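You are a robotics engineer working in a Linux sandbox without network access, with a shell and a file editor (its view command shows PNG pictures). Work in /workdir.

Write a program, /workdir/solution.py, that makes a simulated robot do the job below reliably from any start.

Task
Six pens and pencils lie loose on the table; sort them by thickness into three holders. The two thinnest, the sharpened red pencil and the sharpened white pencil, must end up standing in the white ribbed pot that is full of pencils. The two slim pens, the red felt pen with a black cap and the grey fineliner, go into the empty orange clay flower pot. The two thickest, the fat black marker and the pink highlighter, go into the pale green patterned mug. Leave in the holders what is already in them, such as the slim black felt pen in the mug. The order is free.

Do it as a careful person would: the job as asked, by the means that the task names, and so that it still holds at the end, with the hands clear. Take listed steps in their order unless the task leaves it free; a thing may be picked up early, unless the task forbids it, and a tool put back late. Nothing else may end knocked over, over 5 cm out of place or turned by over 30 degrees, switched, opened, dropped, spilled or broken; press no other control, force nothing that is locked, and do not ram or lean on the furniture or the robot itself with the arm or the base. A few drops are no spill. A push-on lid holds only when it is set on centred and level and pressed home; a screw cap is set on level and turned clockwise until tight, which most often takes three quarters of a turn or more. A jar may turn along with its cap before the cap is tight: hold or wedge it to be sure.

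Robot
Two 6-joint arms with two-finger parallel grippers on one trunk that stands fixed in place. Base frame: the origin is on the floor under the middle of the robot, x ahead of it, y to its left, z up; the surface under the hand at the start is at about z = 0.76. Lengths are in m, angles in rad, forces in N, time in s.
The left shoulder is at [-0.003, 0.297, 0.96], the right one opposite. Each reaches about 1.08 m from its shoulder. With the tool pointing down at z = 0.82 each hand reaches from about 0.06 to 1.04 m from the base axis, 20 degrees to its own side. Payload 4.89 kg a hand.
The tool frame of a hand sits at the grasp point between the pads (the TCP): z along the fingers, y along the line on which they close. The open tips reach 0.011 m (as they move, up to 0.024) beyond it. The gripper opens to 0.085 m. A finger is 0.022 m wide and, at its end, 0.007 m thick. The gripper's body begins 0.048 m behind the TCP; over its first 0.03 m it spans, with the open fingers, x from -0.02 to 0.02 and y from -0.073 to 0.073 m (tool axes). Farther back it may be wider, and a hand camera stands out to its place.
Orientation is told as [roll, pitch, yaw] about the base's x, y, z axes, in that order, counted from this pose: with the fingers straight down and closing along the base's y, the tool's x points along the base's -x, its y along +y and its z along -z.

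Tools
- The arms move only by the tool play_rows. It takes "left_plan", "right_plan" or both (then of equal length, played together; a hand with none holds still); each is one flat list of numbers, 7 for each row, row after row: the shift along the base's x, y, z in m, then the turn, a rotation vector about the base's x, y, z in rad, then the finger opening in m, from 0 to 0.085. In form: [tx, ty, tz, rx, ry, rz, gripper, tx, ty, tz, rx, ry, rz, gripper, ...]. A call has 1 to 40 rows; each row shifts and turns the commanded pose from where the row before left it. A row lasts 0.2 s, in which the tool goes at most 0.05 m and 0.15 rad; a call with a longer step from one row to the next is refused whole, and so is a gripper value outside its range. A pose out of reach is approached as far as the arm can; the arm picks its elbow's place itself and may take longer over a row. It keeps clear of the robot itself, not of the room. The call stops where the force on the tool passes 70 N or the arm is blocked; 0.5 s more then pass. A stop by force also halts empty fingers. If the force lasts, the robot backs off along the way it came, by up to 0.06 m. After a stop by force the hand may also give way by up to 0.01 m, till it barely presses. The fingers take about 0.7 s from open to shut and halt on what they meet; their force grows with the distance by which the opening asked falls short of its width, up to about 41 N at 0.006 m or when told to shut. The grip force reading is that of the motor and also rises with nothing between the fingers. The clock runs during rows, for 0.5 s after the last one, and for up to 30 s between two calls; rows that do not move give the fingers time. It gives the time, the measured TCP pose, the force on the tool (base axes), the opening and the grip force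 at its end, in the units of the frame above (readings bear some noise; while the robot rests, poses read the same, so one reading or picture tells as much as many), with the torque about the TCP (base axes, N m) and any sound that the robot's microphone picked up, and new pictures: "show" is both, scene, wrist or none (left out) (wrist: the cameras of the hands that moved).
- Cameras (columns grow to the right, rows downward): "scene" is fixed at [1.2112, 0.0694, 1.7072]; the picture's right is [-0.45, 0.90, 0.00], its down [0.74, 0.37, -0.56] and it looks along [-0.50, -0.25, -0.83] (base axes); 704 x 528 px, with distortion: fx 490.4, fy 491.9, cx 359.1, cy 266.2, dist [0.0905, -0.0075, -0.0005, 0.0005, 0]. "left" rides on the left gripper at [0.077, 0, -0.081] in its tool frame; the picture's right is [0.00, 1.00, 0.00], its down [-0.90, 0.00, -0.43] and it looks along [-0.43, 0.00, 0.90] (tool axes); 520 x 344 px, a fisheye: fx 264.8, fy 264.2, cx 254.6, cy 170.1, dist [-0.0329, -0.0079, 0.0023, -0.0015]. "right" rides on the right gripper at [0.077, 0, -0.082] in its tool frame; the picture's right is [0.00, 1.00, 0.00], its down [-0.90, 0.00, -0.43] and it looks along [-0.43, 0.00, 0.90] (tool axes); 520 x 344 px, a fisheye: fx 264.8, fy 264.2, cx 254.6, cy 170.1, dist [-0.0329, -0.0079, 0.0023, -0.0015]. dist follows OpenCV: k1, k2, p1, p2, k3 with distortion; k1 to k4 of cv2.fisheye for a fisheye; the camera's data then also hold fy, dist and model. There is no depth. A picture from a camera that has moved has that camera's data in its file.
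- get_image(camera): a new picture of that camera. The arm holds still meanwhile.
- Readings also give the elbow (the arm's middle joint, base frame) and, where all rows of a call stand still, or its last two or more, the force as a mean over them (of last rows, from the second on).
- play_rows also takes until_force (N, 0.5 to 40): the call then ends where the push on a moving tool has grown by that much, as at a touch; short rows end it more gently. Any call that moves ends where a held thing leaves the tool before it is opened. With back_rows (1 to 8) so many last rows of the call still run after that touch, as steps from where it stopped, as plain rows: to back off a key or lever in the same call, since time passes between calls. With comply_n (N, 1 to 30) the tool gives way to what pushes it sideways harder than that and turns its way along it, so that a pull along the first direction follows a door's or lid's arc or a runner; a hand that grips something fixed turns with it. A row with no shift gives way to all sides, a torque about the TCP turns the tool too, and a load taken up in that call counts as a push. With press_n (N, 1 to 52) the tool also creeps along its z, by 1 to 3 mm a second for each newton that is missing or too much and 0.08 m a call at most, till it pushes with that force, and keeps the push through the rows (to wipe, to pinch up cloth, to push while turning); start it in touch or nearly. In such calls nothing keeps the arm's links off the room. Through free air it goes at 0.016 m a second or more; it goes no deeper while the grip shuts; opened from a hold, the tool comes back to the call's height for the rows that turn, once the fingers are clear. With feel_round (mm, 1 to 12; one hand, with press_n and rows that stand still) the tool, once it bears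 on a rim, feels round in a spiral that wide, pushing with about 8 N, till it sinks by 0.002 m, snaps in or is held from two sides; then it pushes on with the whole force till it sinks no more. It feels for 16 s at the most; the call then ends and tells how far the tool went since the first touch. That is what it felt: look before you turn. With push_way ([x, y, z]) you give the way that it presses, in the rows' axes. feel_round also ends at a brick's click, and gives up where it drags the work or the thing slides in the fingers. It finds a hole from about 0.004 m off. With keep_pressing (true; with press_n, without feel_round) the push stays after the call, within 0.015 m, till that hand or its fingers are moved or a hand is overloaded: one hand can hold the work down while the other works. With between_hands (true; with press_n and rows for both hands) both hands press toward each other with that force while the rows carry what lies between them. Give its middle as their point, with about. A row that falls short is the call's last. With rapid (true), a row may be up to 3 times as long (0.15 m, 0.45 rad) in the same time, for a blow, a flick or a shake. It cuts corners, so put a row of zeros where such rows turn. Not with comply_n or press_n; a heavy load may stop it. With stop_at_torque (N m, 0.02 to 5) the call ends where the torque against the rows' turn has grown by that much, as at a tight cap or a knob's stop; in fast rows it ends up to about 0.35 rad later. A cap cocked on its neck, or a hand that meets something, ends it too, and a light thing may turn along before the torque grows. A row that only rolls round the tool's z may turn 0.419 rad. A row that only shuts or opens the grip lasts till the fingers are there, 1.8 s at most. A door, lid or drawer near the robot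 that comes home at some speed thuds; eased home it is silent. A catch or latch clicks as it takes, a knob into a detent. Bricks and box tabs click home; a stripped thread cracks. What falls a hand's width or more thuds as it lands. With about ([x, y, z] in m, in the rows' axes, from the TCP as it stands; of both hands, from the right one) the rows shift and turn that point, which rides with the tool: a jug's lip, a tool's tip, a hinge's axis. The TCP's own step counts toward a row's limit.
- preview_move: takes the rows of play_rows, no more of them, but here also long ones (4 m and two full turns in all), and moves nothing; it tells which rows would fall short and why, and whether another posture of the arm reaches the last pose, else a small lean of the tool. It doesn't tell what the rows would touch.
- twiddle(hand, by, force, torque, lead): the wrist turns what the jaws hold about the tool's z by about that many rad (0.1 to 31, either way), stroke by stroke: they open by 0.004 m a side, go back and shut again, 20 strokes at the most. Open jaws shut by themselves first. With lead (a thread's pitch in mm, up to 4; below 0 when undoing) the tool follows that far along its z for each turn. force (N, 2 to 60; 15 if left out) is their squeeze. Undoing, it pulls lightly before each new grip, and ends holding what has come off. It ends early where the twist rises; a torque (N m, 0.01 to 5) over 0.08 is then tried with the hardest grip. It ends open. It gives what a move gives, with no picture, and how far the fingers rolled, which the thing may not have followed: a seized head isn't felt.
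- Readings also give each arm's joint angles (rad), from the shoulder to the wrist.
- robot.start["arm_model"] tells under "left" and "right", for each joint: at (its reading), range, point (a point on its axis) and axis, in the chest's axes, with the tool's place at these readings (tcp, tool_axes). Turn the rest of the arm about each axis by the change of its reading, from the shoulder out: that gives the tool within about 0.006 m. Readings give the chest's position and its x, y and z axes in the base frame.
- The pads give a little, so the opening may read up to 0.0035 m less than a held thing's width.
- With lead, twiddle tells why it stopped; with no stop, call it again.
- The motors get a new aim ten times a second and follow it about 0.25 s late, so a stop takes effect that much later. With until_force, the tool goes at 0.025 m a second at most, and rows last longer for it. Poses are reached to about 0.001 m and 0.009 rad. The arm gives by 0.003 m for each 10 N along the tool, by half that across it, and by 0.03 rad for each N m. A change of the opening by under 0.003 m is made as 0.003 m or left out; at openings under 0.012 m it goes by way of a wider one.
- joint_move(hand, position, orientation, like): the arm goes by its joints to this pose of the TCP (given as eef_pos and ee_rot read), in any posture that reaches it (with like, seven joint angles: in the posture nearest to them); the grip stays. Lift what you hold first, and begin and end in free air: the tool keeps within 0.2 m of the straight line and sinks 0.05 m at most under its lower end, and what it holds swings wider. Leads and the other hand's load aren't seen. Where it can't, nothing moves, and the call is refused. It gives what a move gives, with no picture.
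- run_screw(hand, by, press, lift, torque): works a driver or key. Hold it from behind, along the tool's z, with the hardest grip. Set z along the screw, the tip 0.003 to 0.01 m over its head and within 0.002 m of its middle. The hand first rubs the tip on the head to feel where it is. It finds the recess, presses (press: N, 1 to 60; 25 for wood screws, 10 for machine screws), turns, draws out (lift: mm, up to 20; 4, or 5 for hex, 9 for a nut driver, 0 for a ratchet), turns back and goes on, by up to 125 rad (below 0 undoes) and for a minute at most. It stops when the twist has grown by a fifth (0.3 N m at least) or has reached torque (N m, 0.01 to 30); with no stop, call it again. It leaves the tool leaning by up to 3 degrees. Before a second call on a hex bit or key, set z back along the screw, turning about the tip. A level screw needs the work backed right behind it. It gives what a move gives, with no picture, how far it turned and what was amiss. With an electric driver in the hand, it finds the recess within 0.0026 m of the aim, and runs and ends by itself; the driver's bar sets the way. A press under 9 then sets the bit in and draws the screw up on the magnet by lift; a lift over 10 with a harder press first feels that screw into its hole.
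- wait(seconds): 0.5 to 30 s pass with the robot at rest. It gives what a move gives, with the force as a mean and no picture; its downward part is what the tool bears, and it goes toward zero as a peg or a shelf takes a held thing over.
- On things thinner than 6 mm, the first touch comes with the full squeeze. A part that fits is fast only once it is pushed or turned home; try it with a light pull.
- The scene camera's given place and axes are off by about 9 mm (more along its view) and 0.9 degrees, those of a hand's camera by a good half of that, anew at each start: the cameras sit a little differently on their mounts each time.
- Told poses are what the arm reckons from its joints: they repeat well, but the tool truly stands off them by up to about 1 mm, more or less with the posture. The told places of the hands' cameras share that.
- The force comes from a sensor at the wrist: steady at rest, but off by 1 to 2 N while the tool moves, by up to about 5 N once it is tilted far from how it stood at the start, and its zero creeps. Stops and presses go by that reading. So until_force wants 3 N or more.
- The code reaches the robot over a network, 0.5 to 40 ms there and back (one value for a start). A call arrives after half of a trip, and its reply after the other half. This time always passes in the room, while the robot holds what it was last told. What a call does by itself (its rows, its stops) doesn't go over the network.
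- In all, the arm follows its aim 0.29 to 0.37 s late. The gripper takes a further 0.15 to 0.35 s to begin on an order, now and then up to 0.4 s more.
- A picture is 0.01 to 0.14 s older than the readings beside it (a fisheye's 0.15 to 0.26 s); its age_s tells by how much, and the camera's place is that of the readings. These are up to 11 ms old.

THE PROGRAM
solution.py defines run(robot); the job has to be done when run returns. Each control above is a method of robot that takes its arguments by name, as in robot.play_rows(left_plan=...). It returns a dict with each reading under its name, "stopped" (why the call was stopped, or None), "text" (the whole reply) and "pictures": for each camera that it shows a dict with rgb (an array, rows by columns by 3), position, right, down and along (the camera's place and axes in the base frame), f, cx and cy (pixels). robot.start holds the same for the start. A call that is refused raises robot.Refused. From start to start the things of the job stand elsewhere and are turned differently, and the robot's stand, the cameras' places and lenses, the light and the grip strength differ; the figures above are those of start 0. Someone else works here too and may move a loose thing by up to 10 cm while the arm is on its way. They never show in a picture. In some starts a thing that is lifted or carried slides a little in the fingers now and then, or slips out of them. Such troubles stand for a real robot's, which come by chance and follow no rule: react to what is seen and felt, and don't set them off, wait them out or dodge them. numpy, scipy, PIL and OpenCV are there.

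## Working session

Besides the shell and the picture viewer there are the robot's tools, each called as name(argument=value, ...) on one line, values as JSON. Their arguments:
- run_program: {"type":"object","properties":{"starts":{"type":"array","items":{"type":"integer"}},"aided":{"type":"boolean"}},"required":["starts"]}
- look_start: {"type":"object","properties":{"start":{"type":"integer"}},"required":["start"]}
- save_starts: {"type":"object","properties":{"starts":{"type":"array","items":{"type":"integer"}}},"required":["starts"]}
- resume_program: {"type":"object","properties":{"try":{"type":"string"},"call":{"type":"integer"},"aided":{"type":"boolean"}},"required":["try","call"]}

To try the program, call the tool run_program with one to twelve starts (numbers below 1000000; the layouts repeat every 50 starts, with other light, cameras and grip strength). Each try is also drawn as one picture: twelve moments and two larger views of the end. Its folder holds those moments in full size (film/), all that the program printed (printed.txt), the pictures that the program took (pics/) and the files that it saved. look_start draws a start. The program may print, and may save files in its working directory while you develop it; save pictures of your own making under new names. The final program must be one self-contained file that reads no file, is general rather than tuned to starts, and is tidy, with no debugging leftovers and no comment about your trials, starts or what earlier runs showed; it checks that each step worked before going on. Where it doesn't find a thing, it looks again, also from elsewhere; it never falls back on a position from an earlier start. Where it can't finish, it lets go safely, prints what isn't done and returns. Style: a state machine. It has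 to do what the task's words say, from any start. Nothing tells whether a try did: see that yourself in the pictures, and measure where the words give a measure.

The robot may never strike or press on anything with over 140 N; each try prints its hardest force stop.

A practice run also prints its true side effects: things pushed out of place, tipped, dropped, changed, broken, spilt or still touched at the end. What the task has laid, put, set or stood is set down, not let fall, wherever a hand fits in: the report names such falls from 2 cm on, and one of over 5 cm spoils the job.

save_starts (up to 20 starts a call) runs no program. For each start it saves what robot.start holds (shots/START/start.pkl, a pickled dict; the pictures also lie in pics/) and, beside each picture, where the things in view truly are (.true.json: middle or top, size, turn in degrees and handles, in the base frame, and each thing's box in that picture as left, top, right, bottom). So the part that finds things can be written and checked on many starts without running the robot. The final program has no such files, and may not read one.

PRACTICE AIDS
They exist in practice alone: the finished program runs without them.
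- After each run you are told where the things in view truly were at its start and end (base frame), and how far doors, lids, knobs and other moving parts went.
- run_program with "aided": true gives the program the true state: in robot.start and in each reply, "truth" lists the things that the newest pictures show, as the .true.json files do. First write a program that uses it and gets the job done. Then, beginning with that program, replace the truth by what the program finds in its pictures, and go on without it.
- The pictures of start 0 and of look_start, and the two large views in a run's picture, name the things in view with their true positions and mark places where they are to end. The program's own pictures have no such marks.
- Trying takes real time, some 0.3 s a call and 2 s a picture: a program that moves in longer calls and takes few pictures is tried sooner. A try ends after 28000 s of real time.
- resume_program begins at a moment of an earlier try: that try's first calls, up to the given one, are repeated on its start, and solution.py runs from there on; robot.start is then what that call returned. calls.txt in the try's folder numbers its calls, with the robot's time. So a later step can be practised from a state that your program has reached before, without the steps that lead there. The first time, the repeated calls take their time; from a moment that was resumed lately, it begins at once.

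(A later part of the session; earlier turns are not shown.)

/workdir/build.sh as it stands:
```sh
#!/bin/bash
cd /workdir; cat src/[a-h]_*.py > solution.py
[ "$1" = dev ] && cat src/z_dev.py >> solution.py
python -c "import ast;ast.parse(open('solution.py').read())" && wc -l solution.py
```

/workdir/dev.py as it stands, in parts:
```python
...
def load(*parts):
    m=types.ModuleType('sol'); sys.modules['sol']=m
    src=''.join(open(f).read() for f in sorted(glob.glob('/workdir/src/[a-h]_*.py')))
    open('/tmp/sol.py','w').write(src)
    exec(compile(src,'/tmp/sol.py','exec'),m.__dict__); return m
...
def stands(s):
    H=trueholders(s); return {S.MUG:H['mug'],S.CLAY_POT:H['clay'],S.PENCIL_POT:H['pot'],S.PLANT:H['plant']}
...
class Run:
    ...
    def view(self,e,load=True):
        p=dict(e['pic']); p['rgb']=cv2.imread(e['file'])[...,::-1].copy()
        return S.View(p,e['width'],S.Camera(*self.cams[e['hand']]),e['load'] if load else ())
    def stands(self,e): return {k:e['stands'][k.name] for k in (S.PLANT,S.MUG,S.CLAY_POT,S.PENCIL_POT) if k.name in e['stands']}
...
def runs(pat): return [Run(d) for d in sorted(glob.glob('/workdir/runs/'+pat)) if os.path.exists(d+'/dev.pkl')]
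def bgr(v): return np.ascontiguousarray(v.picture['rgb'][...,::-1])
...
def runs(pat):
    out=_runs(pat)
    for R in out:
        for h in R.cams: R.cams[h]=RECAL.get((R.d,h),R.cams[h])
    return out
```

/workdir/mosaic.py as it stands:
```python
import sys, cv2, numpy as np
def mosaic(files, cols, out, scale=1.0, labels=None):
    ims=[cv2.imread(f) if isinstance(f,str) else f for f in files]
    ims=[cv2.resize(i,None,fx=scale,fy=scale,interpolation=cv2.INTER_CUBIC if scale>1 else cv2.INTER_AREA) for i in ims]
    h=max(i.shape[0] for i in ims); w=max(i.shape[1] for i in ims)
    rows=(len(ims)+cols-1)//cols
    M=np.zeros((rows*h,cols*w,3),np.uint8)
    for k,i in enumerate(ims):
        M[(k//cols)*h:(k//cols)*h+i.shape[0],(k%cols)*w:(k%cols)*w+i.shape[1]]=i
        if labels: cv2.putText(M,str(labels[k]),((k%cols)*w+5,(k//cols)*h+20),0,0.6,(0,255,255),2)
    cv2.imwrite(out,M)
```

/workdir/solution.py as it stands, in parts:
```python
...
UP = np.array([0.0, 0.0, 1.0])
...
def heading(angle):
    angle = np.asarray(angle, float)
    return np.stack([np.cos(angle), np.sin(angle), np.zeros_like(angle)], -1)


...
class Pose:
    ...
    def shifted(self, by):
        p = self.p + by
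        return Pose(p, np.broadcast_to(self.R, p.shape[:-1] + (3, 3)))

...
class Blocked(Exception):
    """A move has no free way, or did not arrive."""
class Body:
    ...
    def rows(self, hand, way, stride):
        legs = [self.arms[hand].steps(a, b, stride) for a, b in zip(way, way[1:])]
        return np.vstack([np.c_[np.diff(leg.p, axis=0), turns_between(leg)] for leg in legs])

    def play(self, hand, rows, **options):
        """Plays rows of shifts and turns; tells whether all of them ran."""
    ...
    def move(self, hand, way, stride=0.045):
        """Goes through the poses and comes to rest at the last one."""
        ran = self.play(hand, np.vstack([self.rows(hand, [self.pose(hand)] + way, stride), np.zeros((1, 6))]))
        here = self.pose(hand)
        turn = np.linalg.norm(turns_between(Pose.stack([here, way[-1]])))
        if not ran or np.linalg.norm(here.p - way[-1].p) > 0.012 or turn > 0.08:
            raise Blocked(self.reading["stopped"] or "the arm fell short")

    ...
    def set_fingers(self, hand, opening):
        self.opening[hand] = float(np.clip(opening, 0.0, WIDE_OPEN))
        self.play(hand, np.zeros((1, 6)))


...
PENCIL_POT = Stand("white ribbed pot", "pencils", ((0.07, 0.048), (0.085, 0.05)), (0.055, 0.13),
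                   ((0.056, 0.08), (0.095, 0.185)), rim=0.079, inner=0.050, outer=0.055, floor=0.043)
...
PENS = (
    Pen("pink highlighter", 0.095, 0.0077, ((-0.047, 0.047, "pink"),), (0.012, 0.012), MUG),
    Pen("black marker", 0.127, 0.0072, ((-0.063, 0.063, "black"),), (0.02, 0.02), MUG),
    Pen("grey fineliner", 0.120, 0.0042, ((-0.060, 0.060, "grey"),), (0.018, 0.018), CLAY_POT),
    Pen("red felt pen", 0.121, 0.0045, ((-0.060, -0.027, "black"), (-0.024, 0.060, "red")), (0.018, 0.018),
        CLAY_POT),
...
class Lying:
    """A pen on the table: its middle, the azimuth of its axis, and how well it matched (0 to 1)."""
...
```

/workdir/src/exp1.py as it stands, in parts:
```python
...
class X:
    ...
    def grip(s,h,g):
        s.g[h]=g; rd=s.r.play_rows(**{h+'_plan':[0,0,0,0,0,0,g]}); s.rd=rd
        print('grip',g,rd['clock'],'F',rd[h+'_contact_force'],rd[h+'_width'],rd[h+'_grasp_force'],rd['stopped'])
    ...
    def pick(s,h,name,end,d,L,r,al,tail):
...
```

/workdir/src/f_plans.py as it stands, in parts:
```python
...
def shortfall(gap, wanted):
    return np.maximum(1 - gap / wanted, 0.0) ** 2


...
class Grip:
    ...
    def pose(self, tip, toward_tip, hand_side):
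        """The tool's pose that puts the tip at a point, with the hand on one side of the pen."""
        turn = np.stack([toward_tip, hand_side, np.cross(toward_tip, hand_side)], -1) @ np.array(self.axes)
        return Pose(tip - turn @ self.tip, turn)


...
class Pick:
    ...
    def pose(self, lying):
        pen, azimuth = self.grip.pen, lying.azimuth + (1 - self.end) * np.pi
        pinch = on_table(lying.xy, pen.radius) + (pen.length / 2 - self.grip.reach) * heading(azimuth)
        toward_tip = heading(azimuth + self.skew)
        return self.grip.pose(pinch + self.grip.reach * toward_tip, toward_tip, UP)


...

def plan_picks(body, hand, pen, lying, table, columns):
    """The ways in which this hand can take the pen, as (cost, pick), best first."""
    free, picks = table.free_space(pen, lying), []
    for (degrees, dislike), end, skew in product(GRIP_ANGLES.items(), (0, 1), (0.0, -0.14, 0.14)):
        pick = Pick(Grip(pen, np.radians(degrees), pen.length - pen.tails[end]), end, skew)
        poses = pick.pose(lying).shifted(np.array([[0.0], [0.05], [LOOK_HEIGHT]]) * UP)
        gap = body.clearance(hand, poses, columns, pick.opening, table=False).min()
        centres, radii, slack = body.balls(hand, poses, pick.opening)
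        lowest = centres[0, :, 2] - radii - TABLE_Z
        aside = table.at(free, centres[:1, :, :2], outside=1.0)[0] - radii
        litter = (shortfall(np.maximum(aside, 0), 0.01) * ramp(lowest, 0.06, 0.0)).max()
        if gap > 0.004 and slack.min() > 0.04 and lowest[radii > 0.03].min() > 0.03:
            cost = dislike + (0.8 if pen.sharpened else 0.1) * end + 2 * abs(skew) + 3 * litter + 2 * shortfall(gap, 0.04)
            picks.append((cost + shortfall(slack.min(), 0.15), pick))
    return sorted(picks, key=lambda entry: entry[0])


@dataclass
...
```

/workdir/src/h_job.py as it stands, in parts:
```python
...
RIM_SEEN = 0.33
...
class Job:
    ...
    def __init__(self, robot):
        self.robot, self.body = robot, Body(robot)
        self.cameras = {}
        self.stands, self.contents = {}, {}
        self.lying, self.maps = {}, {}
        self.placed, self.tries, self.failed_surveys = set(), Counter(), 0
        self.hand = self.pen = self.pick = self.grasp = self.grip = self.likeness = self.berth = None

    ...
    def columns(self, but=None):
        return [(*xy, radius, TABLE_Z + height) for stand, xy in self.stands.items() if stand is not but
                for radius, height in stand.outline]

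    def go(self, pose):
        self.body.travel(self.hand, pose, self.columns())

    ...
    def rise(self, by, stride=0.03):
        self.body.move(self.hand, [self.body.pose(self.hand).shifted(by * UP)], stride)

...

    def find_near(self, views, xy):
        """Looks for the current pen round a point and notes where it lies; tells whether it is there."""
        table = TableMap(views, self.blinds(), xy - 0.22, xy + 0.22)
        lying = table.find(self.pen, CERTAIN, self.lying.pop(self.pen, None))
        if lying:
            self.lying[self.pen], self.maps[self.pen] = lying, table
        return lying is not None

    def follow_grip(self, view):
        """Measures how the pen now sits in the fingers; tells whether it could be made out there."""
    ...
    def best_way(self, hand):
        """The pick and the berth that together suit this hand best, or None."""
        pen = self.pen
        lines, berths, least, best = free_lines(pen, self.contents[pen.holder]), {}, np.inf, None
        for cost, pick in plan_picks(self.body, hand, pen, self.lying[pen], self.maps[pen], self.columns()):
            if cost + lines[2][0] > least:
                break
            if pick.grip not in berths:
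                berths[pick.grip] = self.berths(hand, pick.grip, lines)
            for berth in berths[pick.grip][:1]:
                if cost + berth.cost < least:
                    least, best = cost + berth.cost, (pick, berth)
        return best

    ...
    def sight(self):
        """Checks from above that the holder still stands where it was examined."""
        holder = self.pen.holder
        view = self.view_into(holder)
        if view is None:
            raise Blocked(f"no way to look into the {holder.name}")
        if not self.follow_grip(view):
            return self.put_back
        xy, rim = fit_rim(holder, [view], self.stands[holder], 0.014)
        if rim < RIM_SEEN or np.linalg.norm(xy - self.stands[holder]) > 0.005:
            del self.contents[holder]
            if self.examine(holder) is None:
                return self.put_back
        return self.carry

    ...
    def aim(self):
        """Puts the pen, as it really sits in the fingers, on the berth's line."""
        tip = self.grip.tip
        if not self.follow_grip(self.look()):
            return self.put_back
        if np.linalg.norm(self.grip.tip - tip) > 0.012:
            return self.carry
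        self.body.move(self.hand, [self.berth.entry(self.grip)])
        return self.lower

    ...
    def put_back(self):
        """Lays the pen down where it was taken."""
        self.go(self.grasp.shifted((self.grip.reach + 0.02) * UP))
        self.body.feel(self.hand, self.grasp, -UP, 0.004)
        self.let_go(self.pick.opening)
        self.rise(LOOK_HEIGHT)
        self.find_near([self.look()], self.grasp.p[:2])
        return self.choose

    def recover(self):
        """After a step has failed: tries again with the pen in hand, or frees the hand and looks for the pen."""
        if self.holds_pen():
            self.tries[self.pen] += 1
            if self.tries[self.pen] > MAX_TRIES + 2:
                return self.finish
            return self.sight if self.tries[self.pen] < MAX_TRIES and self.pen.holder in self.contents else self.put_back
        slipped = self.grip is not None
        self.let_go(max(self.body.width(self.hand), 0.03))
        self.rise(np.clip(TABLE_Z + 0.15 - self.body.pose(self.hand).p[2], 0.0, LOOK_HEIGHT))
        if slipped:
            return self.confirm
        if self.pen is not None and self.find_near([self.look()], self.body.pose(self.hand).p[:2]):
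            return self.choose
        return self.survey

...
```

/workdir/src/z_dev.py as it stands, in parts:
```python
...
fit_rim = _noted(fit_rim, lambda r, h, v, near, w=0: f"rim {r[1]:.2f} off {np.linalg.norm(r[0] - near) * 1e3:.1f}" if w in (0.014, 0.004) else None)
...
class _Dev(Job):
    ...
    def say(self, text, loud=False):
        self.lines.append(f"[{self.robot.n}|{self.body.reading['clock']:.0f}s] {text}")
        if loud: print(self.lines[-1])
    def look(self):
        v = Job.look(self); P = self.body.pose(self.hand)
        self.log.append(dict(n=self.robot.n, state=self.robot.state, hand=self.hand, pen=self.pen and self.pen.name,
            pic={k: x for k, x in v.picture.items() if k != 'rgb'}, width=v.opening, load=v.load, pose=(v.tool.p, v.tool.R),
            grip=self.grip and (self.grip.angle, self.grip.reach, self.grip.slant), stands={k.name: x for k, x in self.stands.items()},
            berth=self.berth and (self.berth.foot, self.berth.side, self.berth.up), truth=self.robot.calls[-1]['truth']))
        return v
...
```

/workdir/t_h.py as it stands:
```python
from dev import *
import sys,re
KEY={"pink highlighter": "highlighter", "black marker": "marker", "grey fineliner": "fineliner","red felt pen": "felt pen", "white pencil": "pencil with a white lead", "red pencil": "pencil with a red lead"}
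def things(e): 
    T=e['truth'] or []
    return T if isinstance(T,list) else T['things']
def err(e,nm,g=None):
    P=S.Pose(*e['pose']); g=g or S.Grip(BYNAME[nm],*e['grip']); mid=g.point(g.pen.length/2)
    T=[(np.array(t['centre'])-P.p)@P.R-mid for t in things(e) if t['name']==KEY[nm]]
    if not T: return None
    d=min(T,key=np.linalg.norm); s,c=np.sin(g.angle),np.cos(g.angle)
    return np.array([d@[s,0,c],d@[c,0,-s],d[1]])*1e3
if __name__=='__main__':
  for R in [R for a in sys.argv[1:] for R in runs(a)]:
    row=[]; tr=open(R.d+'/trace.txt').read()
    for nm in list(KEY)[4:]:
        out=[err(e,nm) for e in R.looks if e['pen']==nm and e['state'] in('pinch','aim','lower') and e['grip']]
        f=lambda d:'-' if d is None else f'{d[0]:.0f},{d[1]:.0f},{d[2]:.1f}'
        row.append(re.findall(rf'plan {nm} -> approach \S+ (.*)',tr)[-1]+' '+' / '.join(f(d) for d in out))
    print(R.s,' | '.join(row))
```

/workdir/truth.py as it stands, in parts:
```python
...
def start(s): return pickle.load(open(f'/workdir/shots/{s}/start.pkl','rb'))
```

View /workdir/v/x.png

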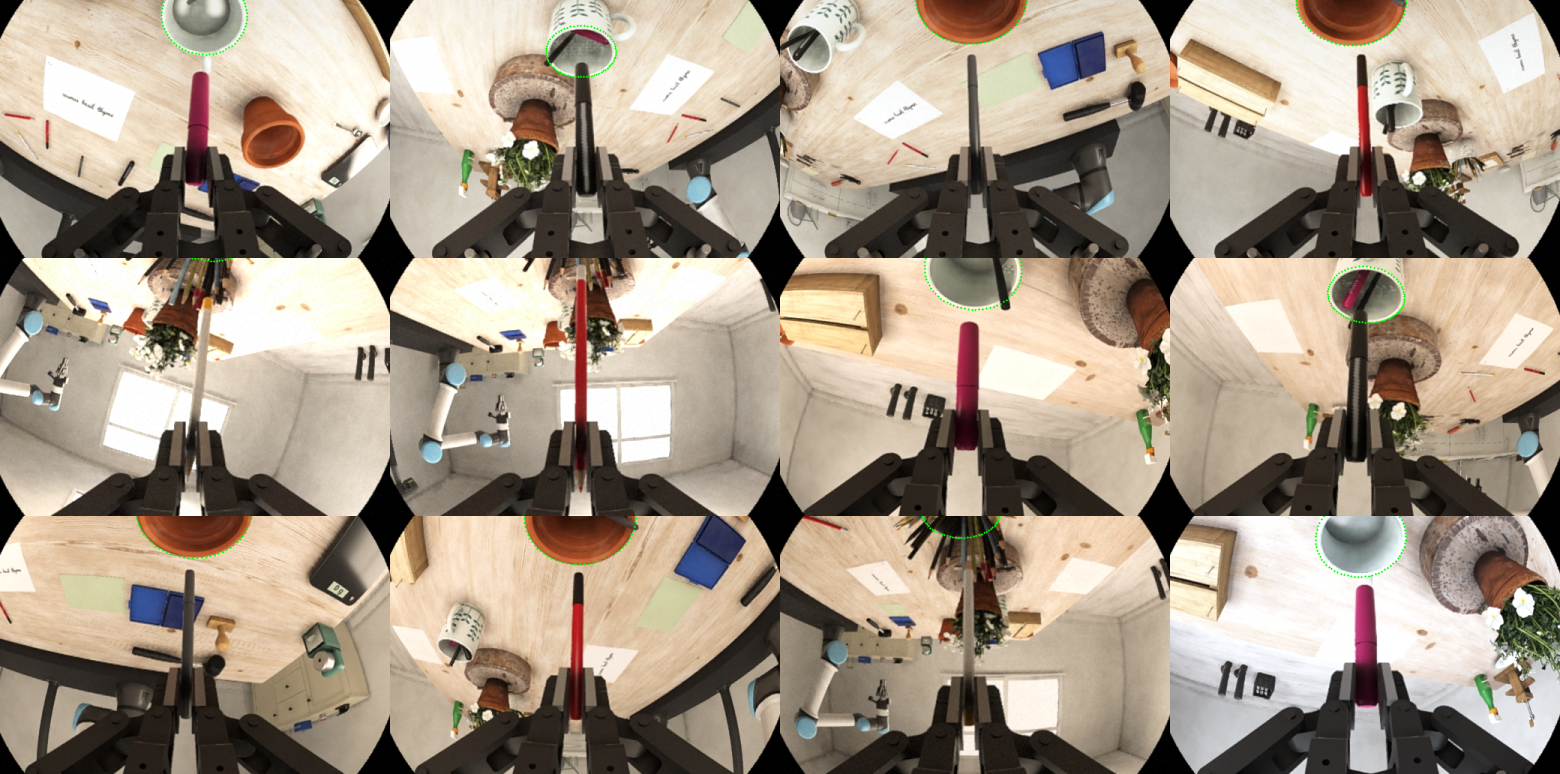

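```bash
cd /workdir; cat > ed.py <<'E'
def sub(f,*pairs):
    s=open(f).read()
    for a,b in pairs:
        assert s.count(a)==1,(f,a,s.count(a)); s=s.replace(a,b)
    open(f,'w').write(s)
E
python3 - <<'E'
from ed import sub
sub('src/h_job.py',
('''        self.placed, self.tries, self.failed_surveys = set(), Counter(), 0
''','''        self.placed, self.sighted_twice, self.failed_picks = set(), set(), []
        self.tries, self.failed_surveys = Counter(), 0
'''),
('''    def find_near(self, views, xy):''','''    def still_stands(self, holder, view):
        xy, rim = fit_rim(holder, [view], self.stands[holder], 0.014)
        return rim > RIM_SEEN and np.linalg.norm(xy - self.stands[holder]) < 0.005

    def find_near(self, views, xy):'''),
('''        xy, rim = fit_rim(holder, [view], self.stands[holder], 0.014)
        if rim < RIM_SEEN or np.linalg.norm(xy - self.stands[holder]) > 0.005:
            del self.contents[holder]
''','''        if not self.still_stands(holder, view):
            del self.contents[holder]
'''),
('''        tip = self.grip.tip
        if not self.follow_grip(self.look()):
            return self.put_back
''','''        holder, tip, view = self.pen.holder, self.grip.tip, self.look()
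        if not self.follow_grip(view):
            return self.put_back
        if holder is not PENCIL_POT and self.pen not in self.sighted_twice and not self.still_stands(holder, view):
            self.sighted_twice.add(self.pen)
            return self.sight
'''),
('''self.lying[pen], self.maps[pen], self.columns()):''','''self.lying[pen], self.maps[pen], self.columns(),
                                     self.failed_picks):'''),
('''        self.go(self.grasp.shifted((self.grip.reach + 0.02) * UP))
''','''        self.failed_picks.append(self.pick)
        self.go(self.grasp.shifted((self.grip.reach + 0.02) * UP))
'''),
('''        slipped = self.grip is not None
''','''        slipped = self.grip is not None
        self.failed_picks += [self.pick] if self.pick and not slipped else []
'''))
sub('src/f_plans.py',
('def plan_picks(body, hand, pen, lying, table, columns):\n    """The ways in which this hand can take the pen, as (cost, pick), best first."""',
 'def plan_picks(body, hand, pen, lying, table, columns, failed):\n    """The ways in which this hand can take the pen, as (cost, pick), best first; unlike those that failed."""'),
('''            cost = dislike + (0.8 if pen.sharpened else 0.1) * end + 2 * abs(skew) + 3 * litter + 2 * shortfall(gap, 0.04)
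            picks.append((cost + shortfall(slack.min(), 0.15), pick))
''','''            cost = dislike + (0.8 if pen.sharpened else 0.1) * end + 2 * abs(skew) + 3 * litter
            cost += 2 * shortfall(gap, 0.04) + shortfall(slack.min(), 0.15)
            cost += sum(0.4 + 0.4 * (old.grip == pick.grip) for old in failed if (old.grip.pen, old.end) == (pen, end))
            picks.append((cost, pick))
'''))
E
cat > src/zz_fault.py <<'E'
_FAULTS = ['moved', 'miss', 'holder_sight', 'holder_carry', 'drop_sight', 'drop_carry']
class _Faulty(_Dev):
    def __init__(self, robot):
        _Dev.__init__(self, robot)
        self.rng = np.random.default_rng(int(abs(robot.start['left_eef_pos'][0]) * 1e4) + int(np.asarray(robot.start['pictures']['left']['rgb']).sum()))
        self.faults = dict(zip(PENS, self.rng.permutation(_FAULTS))); print('faults', [str(f) for f in self.faults.values()])
        self.armed = False; move = self.body.move
        def dropping(hand, way, stride=0.045):
            if not self.armed: return move(hand, way, stride)
            self.armed = False; rows = self.body.rows(hand, [self.body.pose(hand)] + way, stride); k = max(1, int(len(rows) * self.rng.uniform(0.1, 0.9)))
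            self.body.play(hand, rows[:k]); self.body.set_fingers(hand, 0.03); self.body.set_fingers(hand, 0.0)
            self.say(f'DROP at {self.body.pose(hand).p}'); raise Blocked('injected drop')
        self.body.move = dropping
    def due(self, name):
        if self.faults.get(self.pen) == name: del self.faults[self.pen]; self.say('FAULT ' + name); return True
    def off(self, lo, hi): return self.rng.uniform(lo, hi) * heading(self.rng.uniform(0, 7))[:2]
    def plan(self):
        if self.due('moved'): l = self.lying[self.pen]; self.lying[self.pen] = Lying(l.xy + self.off(0.05, 0.1), l.azimuth + self.rng.uniform(-.5, .5), 1.0)
        return _Dev.plan(self)
    def pinch(self):
        if self.due('miss'):
            self.rise(0.02); self.grasp = self.grasp.shifted(0.03 * self.grasp.R[:, 1]); self.body.move(self.hand, [self.grasp.shifted(0.03 * UP)])
        return _Dev.pinch(self)
    def sight(self):
        if self.due('holder_sight'): self.stands[self.pen.holder] = self.stands[self.pen.holder] + self.off(0.04, 0.1)
        self.armed = self.due('drop_sight')
        return _Dev.sight(self)
    def carry(self):
        if self.pen.holder is not PENCIL_POT and self.due('holder_carry'): self.stands[self.pen.holder] = self.stands[self.pen.holder] + self.off(0.02, 0.1)
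        self.armed = self.due('drop_carry')
        return _Dev.carry(self)
_JOB = _Faulty
E
sed -i 's|^python -c|[ "$1" = fault ] \&\& cat src/z_dev.py src/zz_fault.py >> solution.py\npython -c|' build.sh; ./build.sh fault
```

```text
1629 solution.py
```

run_program(starts=[1031,2032,3033,4034,7037], aided=true)

```text
start 1031: the program ran to its end; ended at 601 s after 352 calls; force stops 0; side effects: none; picture: runs/014_start1031/film.png
truly, at the start (base frame, m): pencil with a red lead middle [0.653, 0.17, 0.764], turned -23.0 degrees; pencil pot top [0.849, 0.338, 0.767], turned -90.0 degrees; round wooden stand middle [0.885, 0.097, 0.787], turned -90.0 degrees; pencil with a white lead middle [0.411, 0.295, 0.763], turned -66.0 degrees; marker middle [0.414, -0.15, 0.767], turned -90.0 degrees; mug with a seedling pattern middle [0.85, -0.098, 0.809], turned -155.0 degrees; highlighter middle [0.394, -0.28, 0.768], turned -90.0 degrees; felt pen middle [0.405, 0.1, 0.765], turned -90.0 degrees; new clay pot middle [0.764, -0.291, 0.81], turned -51.0 degrees; fineliner middle [0.335, -0.02, 0.764], turned -90.0 degrees; front left viola flower middle [0.829, 0.101, 0.978], turned -90.0 degrees; pencil with a black lead middle [0.812, 0.318, 0.834], turned 9.0 degrees; lowest front viola flower middle [0.818, 0.081, 0.958], turned -90.0 degrees; pencil with a dark grey lead middle [0.814, 0.327, 0.825], turned 13.0 degrees; hb graphite pencil middle [0.825, 0.3, 0.839], turned -130.0 degrees; pencil with a sky blue lead middle [0.82, 0.374, 0.843], turned 131.0 degrees
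truly, at the end (base frame, m): pencil with a red lead middle [0.853, 0.386, 0.845], turned -89.0 degrees; pencil pot top [0.849, 0.338, 0.767], turned -90.0 degrees; round wooden stand middle [0.885, 0.097, 0.787], turned -90.0 degrees; pencil with a white lead middle [0.531, 0.288, 0.763], turned -64.0 degrees; marker middle [0.577, -0.022, 0.767], turned 33.0 degrees; mug with a seedling pattern middle [0.85, -0.098, 0.809], turned -155.0 degrees; highlighter middle [0.393, -0.281, 0.768], turned -90.0 degrees; new clay pot middle [0.764, -0.291, 0.81], turned -51.0 degrees; fineliner middle [0.736, -0.275, 0.83], turned 61.0 degrees; rubber mallet middle [0.32, -0.491, 0.779], turned -90.0 degrees; rubber stamp middle [0.5, -0.55, 0.799], turned -90.0 degrees; ink pad middle [0.505, -0.457, 0.766], turned 0.0 degrees; ink pad lid middle [0.505, -0.383, 0.762], turned to 180.0 degrees (shut 0.0, open 180.0); shavings tray middle [0.55, -0.82, 0.79], turned -90.0 degrees; twig plant label middle [0.626, 0.723, 0.765], turned 169.0 degrees
truly, parts that move: ink pad lid turns from 0 (shut) to 180 (open) degrees: 180 at the start, 180 to 180 on the way, 180 at the end; front left nail slides from 0 (shut) to 20 (open) mm: 0 at the start, 0 to 0 on the way, 0 at the end; front right nail slides from 0 (shut) to 20 (open) mm: 0 at the start, 0 to 0 on the way, 0 at the end
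faults ['holder_carry', 'drop_carry', 'moved', 'holder_sight', 'drop_sight', 'miss']
Trouble in plan: neither hand can take the pink highlighter to the mug
Trouble in plan: neither hand can take the pink highlighter to the mug
Trouble in plan: neither hand can take the pink highlighter to the mug
Trouble in plan: neither hand can take the pink highlighter to the mug
Trouble in carry: injected drop
Trouble in approach: the grey fineliner is not where it was
Trouble in sight: injected drop
Trouble in pinch: the fingers missed the red pencil
Not done: the pink highlighter was not seen standing in the mug.
states 86 tries [5, 1, 2, 1, 1, 4]

start 2032: the program ran to its end; ended at 474 s after 277 calls; force stops 0; side effects: pencil red was dropped, not set down; picture: runs/014_start2032/film.png
truly, at the start (base frame, m): pencil with a red lead middle [0.775, 0.479, 0.764], turned 120.0 degrees; pencil pot top [0.899, 0.338, 0.767], turned -90.0 degrees; round wooden stand middle [0.935, 0.097, 0.787], turned -90.0 degrees; pencil with a white lead middle [0.694, 0.45, 0.763], turned 93.0 degrees; marker middle [0.464, -0.15, 0.767], turned -90.0 degrees; mug with a seedling pattern middle [0.881, -0.115, 0.809], turned 136.0 degrees; highlighter middle [0.444, -0.28, 0.768], turned -90.0 degrees; felt pen middle [0.455, 0.1, 0.765], turned -90.0 degrees; new clay pot middle [0.701, -0.45, 0.81], turned -132.0 degrees; fineliner middle [0.385, -0.02, 0.764], turned -90.0 degrees; front left viola flower middle [0.879, 0.101, 0.978], turned -90.0 degrees; pencil with a black lead middle [0.862, 0.318, 0.834], turned 9.0 degrees; lowest front viola flower middle [0.868, 0.081, 0.958], turned -90.0 degrees; pencil with a dark grey lead middle [0.864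, 0.327, 0.825], turned 13.0 degrees; hb graphite pencil middle [0.875, 0.3, 0.839], turned -130.0 degrees; pencil with a sky blue lead middle [0.87, 0.374, 0.843], turned 131.0 degrees
truly, at the end (base frame, m): pencil with a red lead middle [0.897, 0.383, 0.841], turned 126.0 degrees; pencil pot top [0.899, 0.338, 0.767], turned -90.0 degrees; round wooden stand middle [0.935, 0.097, 0.787], turned -90.0 degrees; pencil with a white lead middle [0.913, 0.38, 0.832], turned 73.0 degrees; marker middle [0.91, -0.121, 0.844], turned -44.0 degrees; mug with a seedling pattern middle [0.881, -0.115, 0.809], turned 136.0 degrees; highlighter middle [0.884, -0.105, 0.827], turned -10.0 degrees; felt pen middle [0.683, -0.434, 0.819], turned -134.0 degrees; new clay pot middle [0.701, -0.45, 0.81], turned -132.0 degrees; fineliner middle [0.667, -0.452, 0.821], turned -101.0 degrees; rubber mallet middle [0.37, -0.491, 0.779], turned -90.0 degrees; claw hammer middle [0.401, 0.825, 0.773], turned -90.0 degrees; rubber stamp middle [0.55, -0.55, 0.799], turned -90.0 degrees; fineliner cap middle [0.657, -0.451, 0.868], turned -101.0 degrees; ink pad middle [0.553, -0.459, 0.766], turned -1.0 degrees; felt pen cap middle [0.669, -0.421, 0.863], turned -134.0 degrees
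truly, parts that move: ink pad lid turns from 0 (shut) to 180 (open) degrees: 180 at the start, 180 to 180 on the way, 180 at the end; front left nail slides from 0 (shut) to 20 (open) mm: 0 at the start, 0 to 0 on the way, 0 at the end
faults ['miss', 'holder_sight', 'drop_sight', 'moved', 'holder_carry', 'drop_carry']
Trouble in pinch: the fingers did not find the table beside the pen
Trouble in sight: injected drop
Trouble in approach: the red felt pen is not where it was
Trouble in approach: the white pencil is not where it was
Trouble in carry: injected drop
states 84 tries [2, 1, 2, 2, 2, 1]

start 3033: the program ran to its end; ended at 538 s after 331 calls; force stops 0; side effects: pencil white was dropped, not set down; picture: runs/014_start3033/film.png
truly, at the start (base frame, m): pencil with a red lead middle [0.572, 0.339, 0.764], turned -148.0 degrees; pencil pot top [0.849, 0.288, 0.767], turned -90.0 degrees; round wooden stand middle [0.885, 0.047, 0.787], turned -90.0 degrees; pencil with a white lead middle [0.449, 0.147, 0.763], turned -28.0 degrees; marker middle [0.414, -0.2, 0.767], turned -90.0 degrees; mug with a seedling pattern middle [0.764, -0.144, 0.809], turned 4.0 degrees; highlighter middle [0.394, -0.33, 0.768], turned -90.0 degrees; felt pen middle [0.405, 0.05, 0.765], turned -90.0 degrees; new clay pot middle [0.674, -0.386, 0.81], turned 71.0 degrees; fineliner middle [0.335, -0.07, 0.764], turned -90.0 degrees; felt pen cap middle [0.712, -0.136, 0.861], turned -121.0 degrees; mount board card middle [0.515, -0.31, 0.761], turned -87.0 degrees; felt pen middle [0.723, -0.148, 0.817], turned -121.0 degrees; front left viola flower middle [0.829, 0.051, 0.978], turned -90.0 degrees; ink pad lid middle [0.505, -0.433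, 0.762], turned to 180.0 degrees (shut 0.0, open 180.0); marker cap middle [0.363, -0.2, 0.768], turned -90.0 degrees
truly, at the end (base frame, m): pencil with a red lead middle [0.859, 0.336, 0.851], turned 79.0 degrees; pencil pot top [0.849, 0.288, 0.767], turned -90.0 degrees; round wooden stand middle [0.885, 0.047, 0.787], turned -90.0 degrees; pencil with a white lead middle [0.843, 0.302, 0.822], turned -157.0 degrees; marker middle [0.756, -0.126, 0.844], turned -41.0 degrees; mug with a seedling pattern middle [0.764, -0.144, 0.809], turned 4.0 degrees; highlighter middle [0.765, -0.153, 0.823], turned -90.0 degrees; felt pen middle [0.66, -0.358, 0.831], turned 143.0 degrees; new clay pot middle [0.674, -0.386, 0.81], turned 71.0 degrees; fineliner middle [0.663, -0.408, 0.819], turned -34.0 degrees; rubber mallet middle [0.32, -0.541, 0.779], turned -90.0 degrees; claw hammer middle [0.351, 0.775, 0.773], turned -90.0 degrees; rubber stamp middle [0.5, -0.6, 0.799], turned -90.0 degrees; ink pad middle [0.505, -0.507, 0.766], turned 0.0 degrees; ink pad lid middle [0.505, -0.433, 0.762], turned to 180.0 degrees (shut 0.0, open 180.0); fineliner cap middle [0.653, -0.423, 0.863], turned -34.0 degrees
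truly, parts that move: ink pad lid turns from 0 (shut) to 180 (open) degrees: 180 at the start, 180 to 180 on the way, 180 at the end
faults ['moved', 'miss', 'holder_sight', 'drop_sight', 'drop_carry', 'holder_carry']
Trouble in approach: the pink highlighter is not where it was
Trouble in pinch: the fingers did not find the table beside the pen
Trouble in sight: injected drop
Trouble in carry: injected drop
states 90 tries [2, 2, 2, 3, 1, 1]

start 4034: the program ran to its end; ended at 531 s after 315 calls; force stops 0; side effects: none; picture: runs/014_start4034/film.png
truly, at the start (base frame, m): pencil with a red lead middle [0.475, 0.291, 0.764], turned 165.0 degrees; pencil pot top [0.849, 0.288, 0.767], turned -90.0 degrees; round wooden stand middle [0.885, 0.047, 0.787], turned -90.0 degrees; pencil with a white lead middle [0.595, 0.421, 0.763], turned 24.0 degrees; marker middle [0.414, -0.2, 0.767], turned -90.0 degrees; mug with a seedling pattern middle [0.803, -0.175, 0.809], turned -73.0 degrees; highlighter middle [0.394, -0.33, 0.768], turned -90.0 degrees; felt pen middle [0.405, 0.05, 0.765], turned -90.0 degrees; new clay pot middle [0.746, -0.404, 0.81], turned 168.0 degrees; fineliner middle [0.335, -0.07, 0.764], turned -90.0 degrees; mount board card middle [0.515, -0.31, 0.761], turned -87.0 degrees; felt pen cap middle [0.8, -0.122, 0.861], turned 162.0 degrees; scribbled paper sheet middle [0.569, -0.034, 0.76], its own corners [[0.489, 0.066, 0.76], [0.501, -0.143, 0.76], [0.649, -0.135, 0.76], [0.637, 0.075, 0.76]], 100% lying open; marker cap middle [0.363, -0.2, 0.768], turned -90.0 degrees; right-hand viola flower middle [0.849, -0.008, 0.99], turned -90.0 degrees; felt pen middle [0.79, -0.136, 0.817], turned 162.0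 degrees
truly, at the end (base frame, m): pencil with a red lead middle [0.846, 0.329, 0.854], turned 85.0 degrees; pencil pot top [0.849, 0.288, 0.767], turned -90.0 degrees; round wooden stand middle [0.885, 0.047, 0.787], turned -90.0 degrees; pencil with a white lead middle [0.861, 0.33, 0.831], turned 86.0 degrees; marker middle [0.805, -0.149, 0.844], turned -28.0 degrees; mug with a seedling pattern middle [0.803, -0.175, 0.809], turned -73.0 degrees; highlighter middle [0.81, -0.166, 0.828], turned -37.0 degrees; felt pen middle [0.725, -0.418, 0.819], turned -61.0 degrees; new clay pot middle [0.746, -0.404, 0.81], turned 168.0 degrees; fineliner middle [0.729, -0.377, 0.83], turned 29.0 degrees; rubber mallet middle [0.32, -0.541, 0.779], turned -90.0 degrees; claw hammer middle [0.351, 0.775, 0.773], turned -90.0 degrees; rubber stamp middle [0.5, -0.6, 0.799], turned -90.0 degrees; ink pad middle [0.505, -0.507, 0.766], turned 0.0 degrees; ink pad lid middle [0.505, -0.433, 0.762], turned to 180.0 degrees (shut 0.0, open 180.0); twig plant label middle [0.612, 0.598, 0.766], turned -158.0 degrees
truly, parts that move: ink pad lid turns from 0 (shut) to 180 (open) degrees: 180 at the start, 180 to 180 on the way, 180 at the end
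faults ['drop_carry', 'holder_carry', 'moved', 'miss', 'holder_sight', 'drop_sight']
Trouble in carry: injected drop
Trouble in pinch: the fingers missed the red felt pen
Trouble in sight: injected drop
states 81 tries [1, 1, 1, 2, 1, 3]

start 7037: the program ran to its end; ended at 673 s after 416 calls; force stops 0; side effects: none; picture: runs/014_start7037/film.png
truly, at the start (base frame, m): pencil with a red lead middle [0.658, 0.409, 0.764], turned 25.0 degrees; pencil pot top [0.849, 0.238, 0.767], turned -90.0 degrees; round wooden stand middle [0.885, -0.003, 0.787], turned -90.0 degrees; pencil with a white lead middle [0.469, 0.206, 0.763], turned 126.0 degrees; marker middle [0.414, -0.25, 0.767], turned -90.0 degrees; mug with a seedling pattern middle [1.02, -0.217, 0.809], turned -6.0 degrees; highlighter middle [0.394, -0.38, 0.768], turned -90.0 degrees; felt pen middle [0.405, 0.0, 0.765], turned -90.0 degrees; new clay pot middle [0.763, -0.399, 0.81], turned 69.0 degrees; fineliner middle [0.335, -0.12, 0.764], turned -90.0 degrees; front left viola flower middle [0.829, 0.002, 0.978], turned -90.0 degrees; pencil with a black lead middle [0.812, 0.218, 0.834], turned 9.0 degrees; lowest front viola flower middle [0.818, -0.019, 0.958], turned -90.0 degrees; pencil with a dark grey lead middle [0.814, 0.227, 0.825], turned 13.0 degrees; hb graphite pencil middle [0.825, 0.2, 0.839], turned -130.0 degrees; pencil with a sky blue lead middle [0.82, 0.274, 0.843], turned 131.0 degrees
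truly, at the end (base frame, m): pencil with a red lead middle [0.841, 0.277, 0.854], turned 99.0 degrees; pencil pot top [0.849, 0.238, 0.767], turned -90.0 degrees; round wooden stand middle [0.885, -0.003, 0.787], turned -90.0 degrees; pencil with a white lead middle [0.86, 0.277, 0.828], turned -95.0 degrees; marker middle [0.427, -0.261, 0.767], turned -85.0 degrees; mug with a seedling pattern middle [1.02, -0.217, 0.809], turned -6.0 degrees; highlighter middle [1.026, -0.207, 0.827], turned -76.0 degrees; felt pen middle [0.739, -0.377, 0.831], turned -63.0 degrees; new clay pot middle [0.763, -0.399, 0.81], turned 69.0 degrees; fineliner middle [0.75, -0.424, 0.82], turned -30.0 degrees; rubber mallet middle [0.32, -0.591, 0.779], turned -90.0 degrees; claw hammer middle [0.351, 0.725, 0.773], turned -90.0 degrees; rubber stamp middle [0.5, -0.65, 0.799], turned -90.0 degrees; ink pad middle [0.505, -0.557, 0.766], turned 0.0 degrees; ink pad lid middle [0.505, -0.483, 0.762], turned to 180.0 degrees (shut 0.0, open 180.0); twig plant label middle [0.612, 0.548, 0.766], turned -158.0 degrees
truly, parts that move: ink pad lid turns from 0 (shut) to 180 (open) degrees: 180 at the start, 180 to 180 on the way, 180 at the end; front left nail slides from 0 (shut) to 20 (open) mm: 0 at the start, 0 to 0 on the way, 0 at the end; back left nail slides from 0 (shut) to 20 (open) mm: 0 at the start, 0 to 0 on the way, 0 at the end; sharpener crank turns from 0 (shut) to 360 (open) degrees: 0 at the start, 0 to 0 on the way, 0 at the end; kitchen scale tare button slides from 0 (shut) to 2 (open) mm: -0 at the start, -0 to -0 on the way, -0 at the end; front right nail slides from 0 (shut) to 20 (open) mm: 0 at the start, 0 to 0 on the way, 0 at the end
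faults ['holder_carry', 'drop_sight', 'miss', 'drop_carry', 'moved', 'holder_sight']
Trouble in sight: injected drop
Trouble in pinch: the fingers missed the grey fineliner
Trouble in carry: injected drop
Trouble in approach: the white pencil is not where it was
Not done: the black marker was not seen standing in the mug.
states 100 tries [1, 5, 2, 2, 2, 1]
```

```bash
cd /workdir; cut -c1-230 runs/014_start1031/trace.txt | grep -v -E "^\S+ (release|lower|aim .* lower|approach .* pinch|pinch .* sight)" | sed -n 1,62p; echo; grep -n -E "marker|FAULT|DROP" runs/014_start7037/trace.txt | cut -c1-260 | head -40
```

```text
[17|23s] survey None -> choose (10.6s) highlighter:0.94 marker:0.62 fineliner:0.98 pen:0.94 pencil:0.79 pencil:1.01 {'potted plant': [0.85, 0.09], 'clay pot': [0.765, -0.291], 'white ribbed pot': [0.851, 0.339], 'mug': [0.869, -0.
[23|38s] choose pink highlighter -> plan (0.5s) rim 0.69 off 0.5
[23|38s] plan pink highlighter -> approach (2.8s) right a38 end1 skew0.0
[35|61s] sight pink highlighter -> carry (0.2s) give 0.2 y 0.2 m 1.00 rim 0.58 off 1.4
[35|61s] FAULT holder_carry
[35|61s] carry pink highlighter -> put_back (0.7s) cost 4.52 up [0.07 0.14 0.99]
[40|74s] put_back pink highlighter -> choose (0.1s) short 0.4 highlighter:1.02
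[40|74s] choose pink highlighter -> plan (0.0s) 
[40|74s] plan pink highlighter -> recover (5.3s) right a38 end1 skew0.0
[43|81s] recover pink highlighter -> choose (0.1s) highlighter:1.01
[43|81s] choose pink highlighter -> plan (0.0s) 
[43|81s] plan pink highlighter -> recover (5.2s) right a38 end1 skew0.0
[46|88s] recover pink highlighter -> choose (0.1s) highlighter:1.00
[46|88s] choose pink highlighter -> plan (0.0s) 
[46|88s] plan pink highlighter -> recover (5.2s) right a38 end1 skew0.0
[49|95s] recover pink highlighter -> choose (0.1s) highlighter:1.01
[49|95s] choose pink highlighter -> plan (0.0s) 
[49|95s] plan pink highlighter -> recover (5.4s) right a38 end1 skew0.0
[52|103s] recover pink highlighter -> choose (0.1s) highlighter:1.01
[52|103s] choose black marker -> plan (0.0s) 
[52|103s] plan black marker -> approach (2.8s) right a45 end0 skew0.0
[76|145s] sight black marker -> carry (1.4s) give -0.2 y 1.2 m 0.90 rim 0.36 off 13.5 rim 0.60 off 0.5
[76|145s] FAULT drop_carry
[79|150s] DROP at [ 0.6472 -0.1325  1.1405]
[79|150s] carry black marker -> recover (0.7s) cost 2.12 up [-0.   -0.09  1.  ]
[81|153s] recover black marker -> confirm (0.0s) 
[87|168s] confirm black marker -> choose (0.7s) rim 0.68 off 1.0 new 0.49
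[93|174s] choose grey fineliner -> plan (0.6s) rim 0.73 off 0.5
[93|174s] FAULT moved
[93|174s] plan grey fineliner -> approach (0.7s) right a65 end1 skew0.0
[95|184s] approach grey fineliner -> recover (0.2s) 
[98|186s] recover grey fineliner -> survey (0.1s) 
[115|212s] survey grey fineliner -> choose (3.6s) highlighter:0.96 fineliner:0.98 pen:0.92 pencil:0.72 pencil:1.00 {'potted plant': [0.9, 0.1], 'clay pot': [0.765, -0.29], 'white ribbed pot': [0.851, 0.339], 'mug': [0.869, -0.091]
[116|216s] choose grey fineliner -> plan (0.0s) 
[116|216s] plan grey fineliner -> approach (0.8s) right a45 end0 skew0.0
[128|236s] sight grey fineliner -> carry (0.2s) give -0.2 y -0.5 m 0.99 rim 0.53 off 1.1
[129|240s] carry grey fineliner -> aim (0.7s) cost 0.26 up [-0.19  0.12  0.97]
[141|260s] confirm grey fineliner -> choose (0.9s) rim 0.70 off 0.5 new 0.72
[141|260s] choose red felt pen -> plan (0.0s) 
[141|260s] plan red felt pen -> approach (0.8s) right a45 end0 skew0.0
[151|275s] FAULT holder_sight
[165|298s] sight red felt pen -> carry (1.5s) give 0.7 y -0.8 m 0.73 rim 0.19 off 14.9 rim 0.70 off 0.0
[166|302s] carry red felt pen -> aim (0.7s) cost 0.31 up [0.15 0.17 0.97]
[178|320s] confirm red felt pen -> choose (0.7s) rim 0.72 off 0.0 new 0.99
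[189|341s] choose white pencil -> plan (0.9s) rim 0.59 off 0.5
[189|341s] plan white pencil -> approach (1.5s) left a45 end0 skew0.0
[199|360s] FAULT drop_sight
[202|364s] DROP at [0.5402 0.2734 0.9178]
[202|364s] sight white pencil -> recover (0.1s) 
[204|367s] recover white pencil -> confirm (0.0s) 
[214|382s] confirm white pencil -> choose (1.1s) rim 0.59 off 0.5 new 0.51
[214|382s] choose red pencil -> plan (0.0s) 
[214|382s] plan red pencil -> approach (0.8s) left a45 end1 skew0.0
[219|390s] FAULT miss
[224|397s] pinch red pencil -> recover (0.0s) short -0.8
[227|400s] recover red pencil -> survey (0.1s) 
[244|423s] survey red pencil -> choose (2.6s) highlighter:0.95 pencil:0.99 {'potted plant': [0.9, 0.11], 'clay pot': [0.765, -0.29], 'white ribbed pot': [1.006, 0.188], 'mug': [0.869, -0.09]}
[245|427s] choose red pencil -> plan (0.0s) 
[245|427s] plan red pencil -> approach (0.8s) left a55 end1 skew0.0
[267|458s] sight red pencil -> put_back (0.9s) give -14.1 y 0.6 m 0.93 rim 0.05 off 22.3
[272|473s] put_back red pencil -> choose (0.1s) short 0.6 pencil:1.02
[282|487s] choose red pencil -> survey (0.6s) 

1:[17|22s] survey None -> choose (10.3s) highlighter:1.01 marker:0.90 fineliner:1.01 pen:0.98 pencil:0.46 pencil:1.01 {'potted plant': [0.86, -0.01], 'clay pot': [0.762, -0.399], 'white ribbed pot': [0.849, 0.238], 'mug': [1.003, -0.213]}
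7:[35|62s] FAULT holder_carry
16:[65|115s] choose black marker -> plan (0.0s) 
17:[65|115s] plan black marker -> approach (2.6s) right a32 end0 skew0.0
18:[70|127s] approach black marker -> pinch (0.3s) marker:1.02 marker:1.02
19:[75|134s] pinch black marker -> sight (0.1s) short -1.1
20:[75|134s] FAULT drop_sight
21:[78|138s] DROP at [ 0.4633 -0.262   0.8861]
22:[78|138s] sight black marker -> recover (0.1s) 
23:[80|140s] recover black marker -> confirm (0.0s) 
24:[86|148s] confirm black marker -> choose (0.6s) rim 0.86 off 0.5 new 0.26
28:[97|163s] FAULT miss
31:[122|198s] survey grey fineliner -> choose (3.8s) marker:0.83 fineliner:1.01 pen:0.97 pencil:0.43 pencil:1.00 {'potted plant': [0.91, 0.0], 'clay pot': [0.762, -0.399], 'white ribbed pot': [0.848, 0.24], 'mug': [0.512, -0.824]}
32:[123|203s] choose black marker -> plan (0.0s) 
33:[123|203s] plan black marker -> approach (1.6s) right a32 end0 skew0.0
34:[128|210s] approach black marker -> pinch (0.3s) marker:1.01 marker:1.02
35:[133|217s] pinch black marker -> sight (0.1s) short -1.2
36:[141|229s] sight black marker -> put_back (0.7s) give -0.2 y -1.5 m 0.95 rim 0.16 off 22.3
37:[146|243s] put_back black marker -> choose (0.1s) short -0.1 marker:1.02
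38:[152|250s] choose black marker -> survey (0.3s) 
39:[169|273s] survey black marker -> choose (3.7s) marker:0.84 fineliner:1.01 pen:0.97 pencil:0.42 pencil:1.00 {'potted plant': [0.91, 0.0], 'clay pot': [0.762, -0.399], 'white ribbed pot': [0.848, 0.24], 'mug': [0.51, -0.822]}
40:[176|284s] choose black marker -> survey (0.3s) 
41:[193|307s] survey black marker -> choose (3.6s) marker:0.83 fineliner:1.01 pen:0.97 pencil:0.41 pencil:1.01 {'potted plant': [0.91, 0.0], 'clay pot': [0.762, -0.399], 'white ribbed pot': [0.848, 0.24], 'mug': [0.512, -0.824]}
42:[200|318s] choose black marker -> survey (0.3s) 
43:[217|341s] survey black marker -> choose (3.5s) marker:0.83 fineliner:1.01 pen:0.97 pencil:0.43 pencil:1.00 {'potted plant': [0.91, 0.0], 'clay pot': [0.762, -0.399], 'white ribbed pot': [0.849, 0.24], 'mug': [0.512, -0.822]}
62:[259|417s] FAULT drop_carry
63:[262|422s] DROP at [ 0.8222 -0.4109  1.0275]
81:[310|497s] FAULT moved
85:[332|534s] survey white pencil -> choose (2.9s) marker:0.82 pencil:0.38 pencil:1.01 {'potted plant': [0.88, 0.02], 'clay pot': [0.761, -0.399], 'white ribbed pot': [0.849, 0.241], 'mug': [0.51, -0.821]}
100:[374|606s] FAULT holder_sight
```

```bash
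cd /workdir; cat > t_mv.py <<'E'
from t_h import *
import json
n=0
for R in [R for a in sys.argv[1:] for R in runs(a)]:
    first={}; out=[]; n+=1
    picked={KEY[e['pen']]:e['n'] for e in R.looks[::-1] if e['state']=='pinch'}
    for c in ['scene','left','right']:
        f=f'/workdir/shots/{R.s%50}/pics/000_{c}.true.json'
        for t in json.load(open(f))['things']:
            if 'centre' in t and t['centre'][2]<0.815: first.setdefault(t['name'],np.array(t['centre']))
    for c in R.calls:
        for t in things(c):
            nm=t['name']
            if nm in first and 'centre' in t and c['n']<picked.get(nm,1e9)-4 and t['centre'][2]<0.815 and 'cap' not in nm:
                d=np.linalg.norm(t['centre']-first[nm])
                if 0.012<d<0.13 : out.append(f"{nm} {d*1e3:.0f}mm@{c['n']}"); first[nm]=np.array(t['centre'])
    if out: print(R.s,out[:6])
print(n)
E
python3 t_mv.py '009*' '01[0123]*'
```

```text
38
```

```bash
cd /workdir; grep -h -o "confirm [a-z ]* -> .* new [0-9.]*" runs/01[234]*/trace.txt | awk '{print $2,$3,$NF}' | sort | awk '{k=$1" "$2; a[k]=a[k]" "$3} END{for(k in a) print k":"a[k]}'; python3 - <<'E'
from dev import *
ims=[]
R=runs('014_start7037')[0]; L=[e for e in R.looks if e['state']=='survey' and 100<e['n']<123]; ims+=[bgr(R.view(e)) for e in L if e['hand']=='right']
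R=runs('014_start1031')[0]; L=[e for e in R.looks if e['state']=='survey' and 227<e['n']<245]; ims+=[bgr(R.view(e)) for e in L if e['hand']=='left']
mosaic(ims,4,'v/x.png',.75)
E
```

```text
grey fineliner: 0.65 0.67 0.67 0.68 0.70 0.71 0.72 0.73 0.73 0.75 0.76 0.76 0.77 0.79 0.81 0.82 0.82
black marker: 0.26 0.49 0.76 0.79 0.81 0.85 0.86 0.89 0.90 0.93 0.94 0.96 0.96 0.96 0.96 0.97 0.97
white pencil: 0.51 0.54 0.58 0.59 0.59 0.61 0.63 0.64 0.67 0.68 0.70 0.72 0.73 0.73 0.74 0.74 0.78
red pencil: 0.32 0.61 0.65 0.79 0.80 0.81 0.81 0.83 0.85 0.86 0.86 0.88 0.88 0.91 0.91 0.95 0.95
pink highlighter: 0.93 0.94 0.95 0.95 0.96 0.96 0.96 0.97 0.97 0.97 0.98 0.98 0.98 0.99 0.99 0.99
red felt: 0.28 0.92 0.92 0.96 0.96 0.98 0.98 0.98 0.98 0.98 0.98 0.99 0.99 0.99 0.99 0.99 0.99 0.99
```

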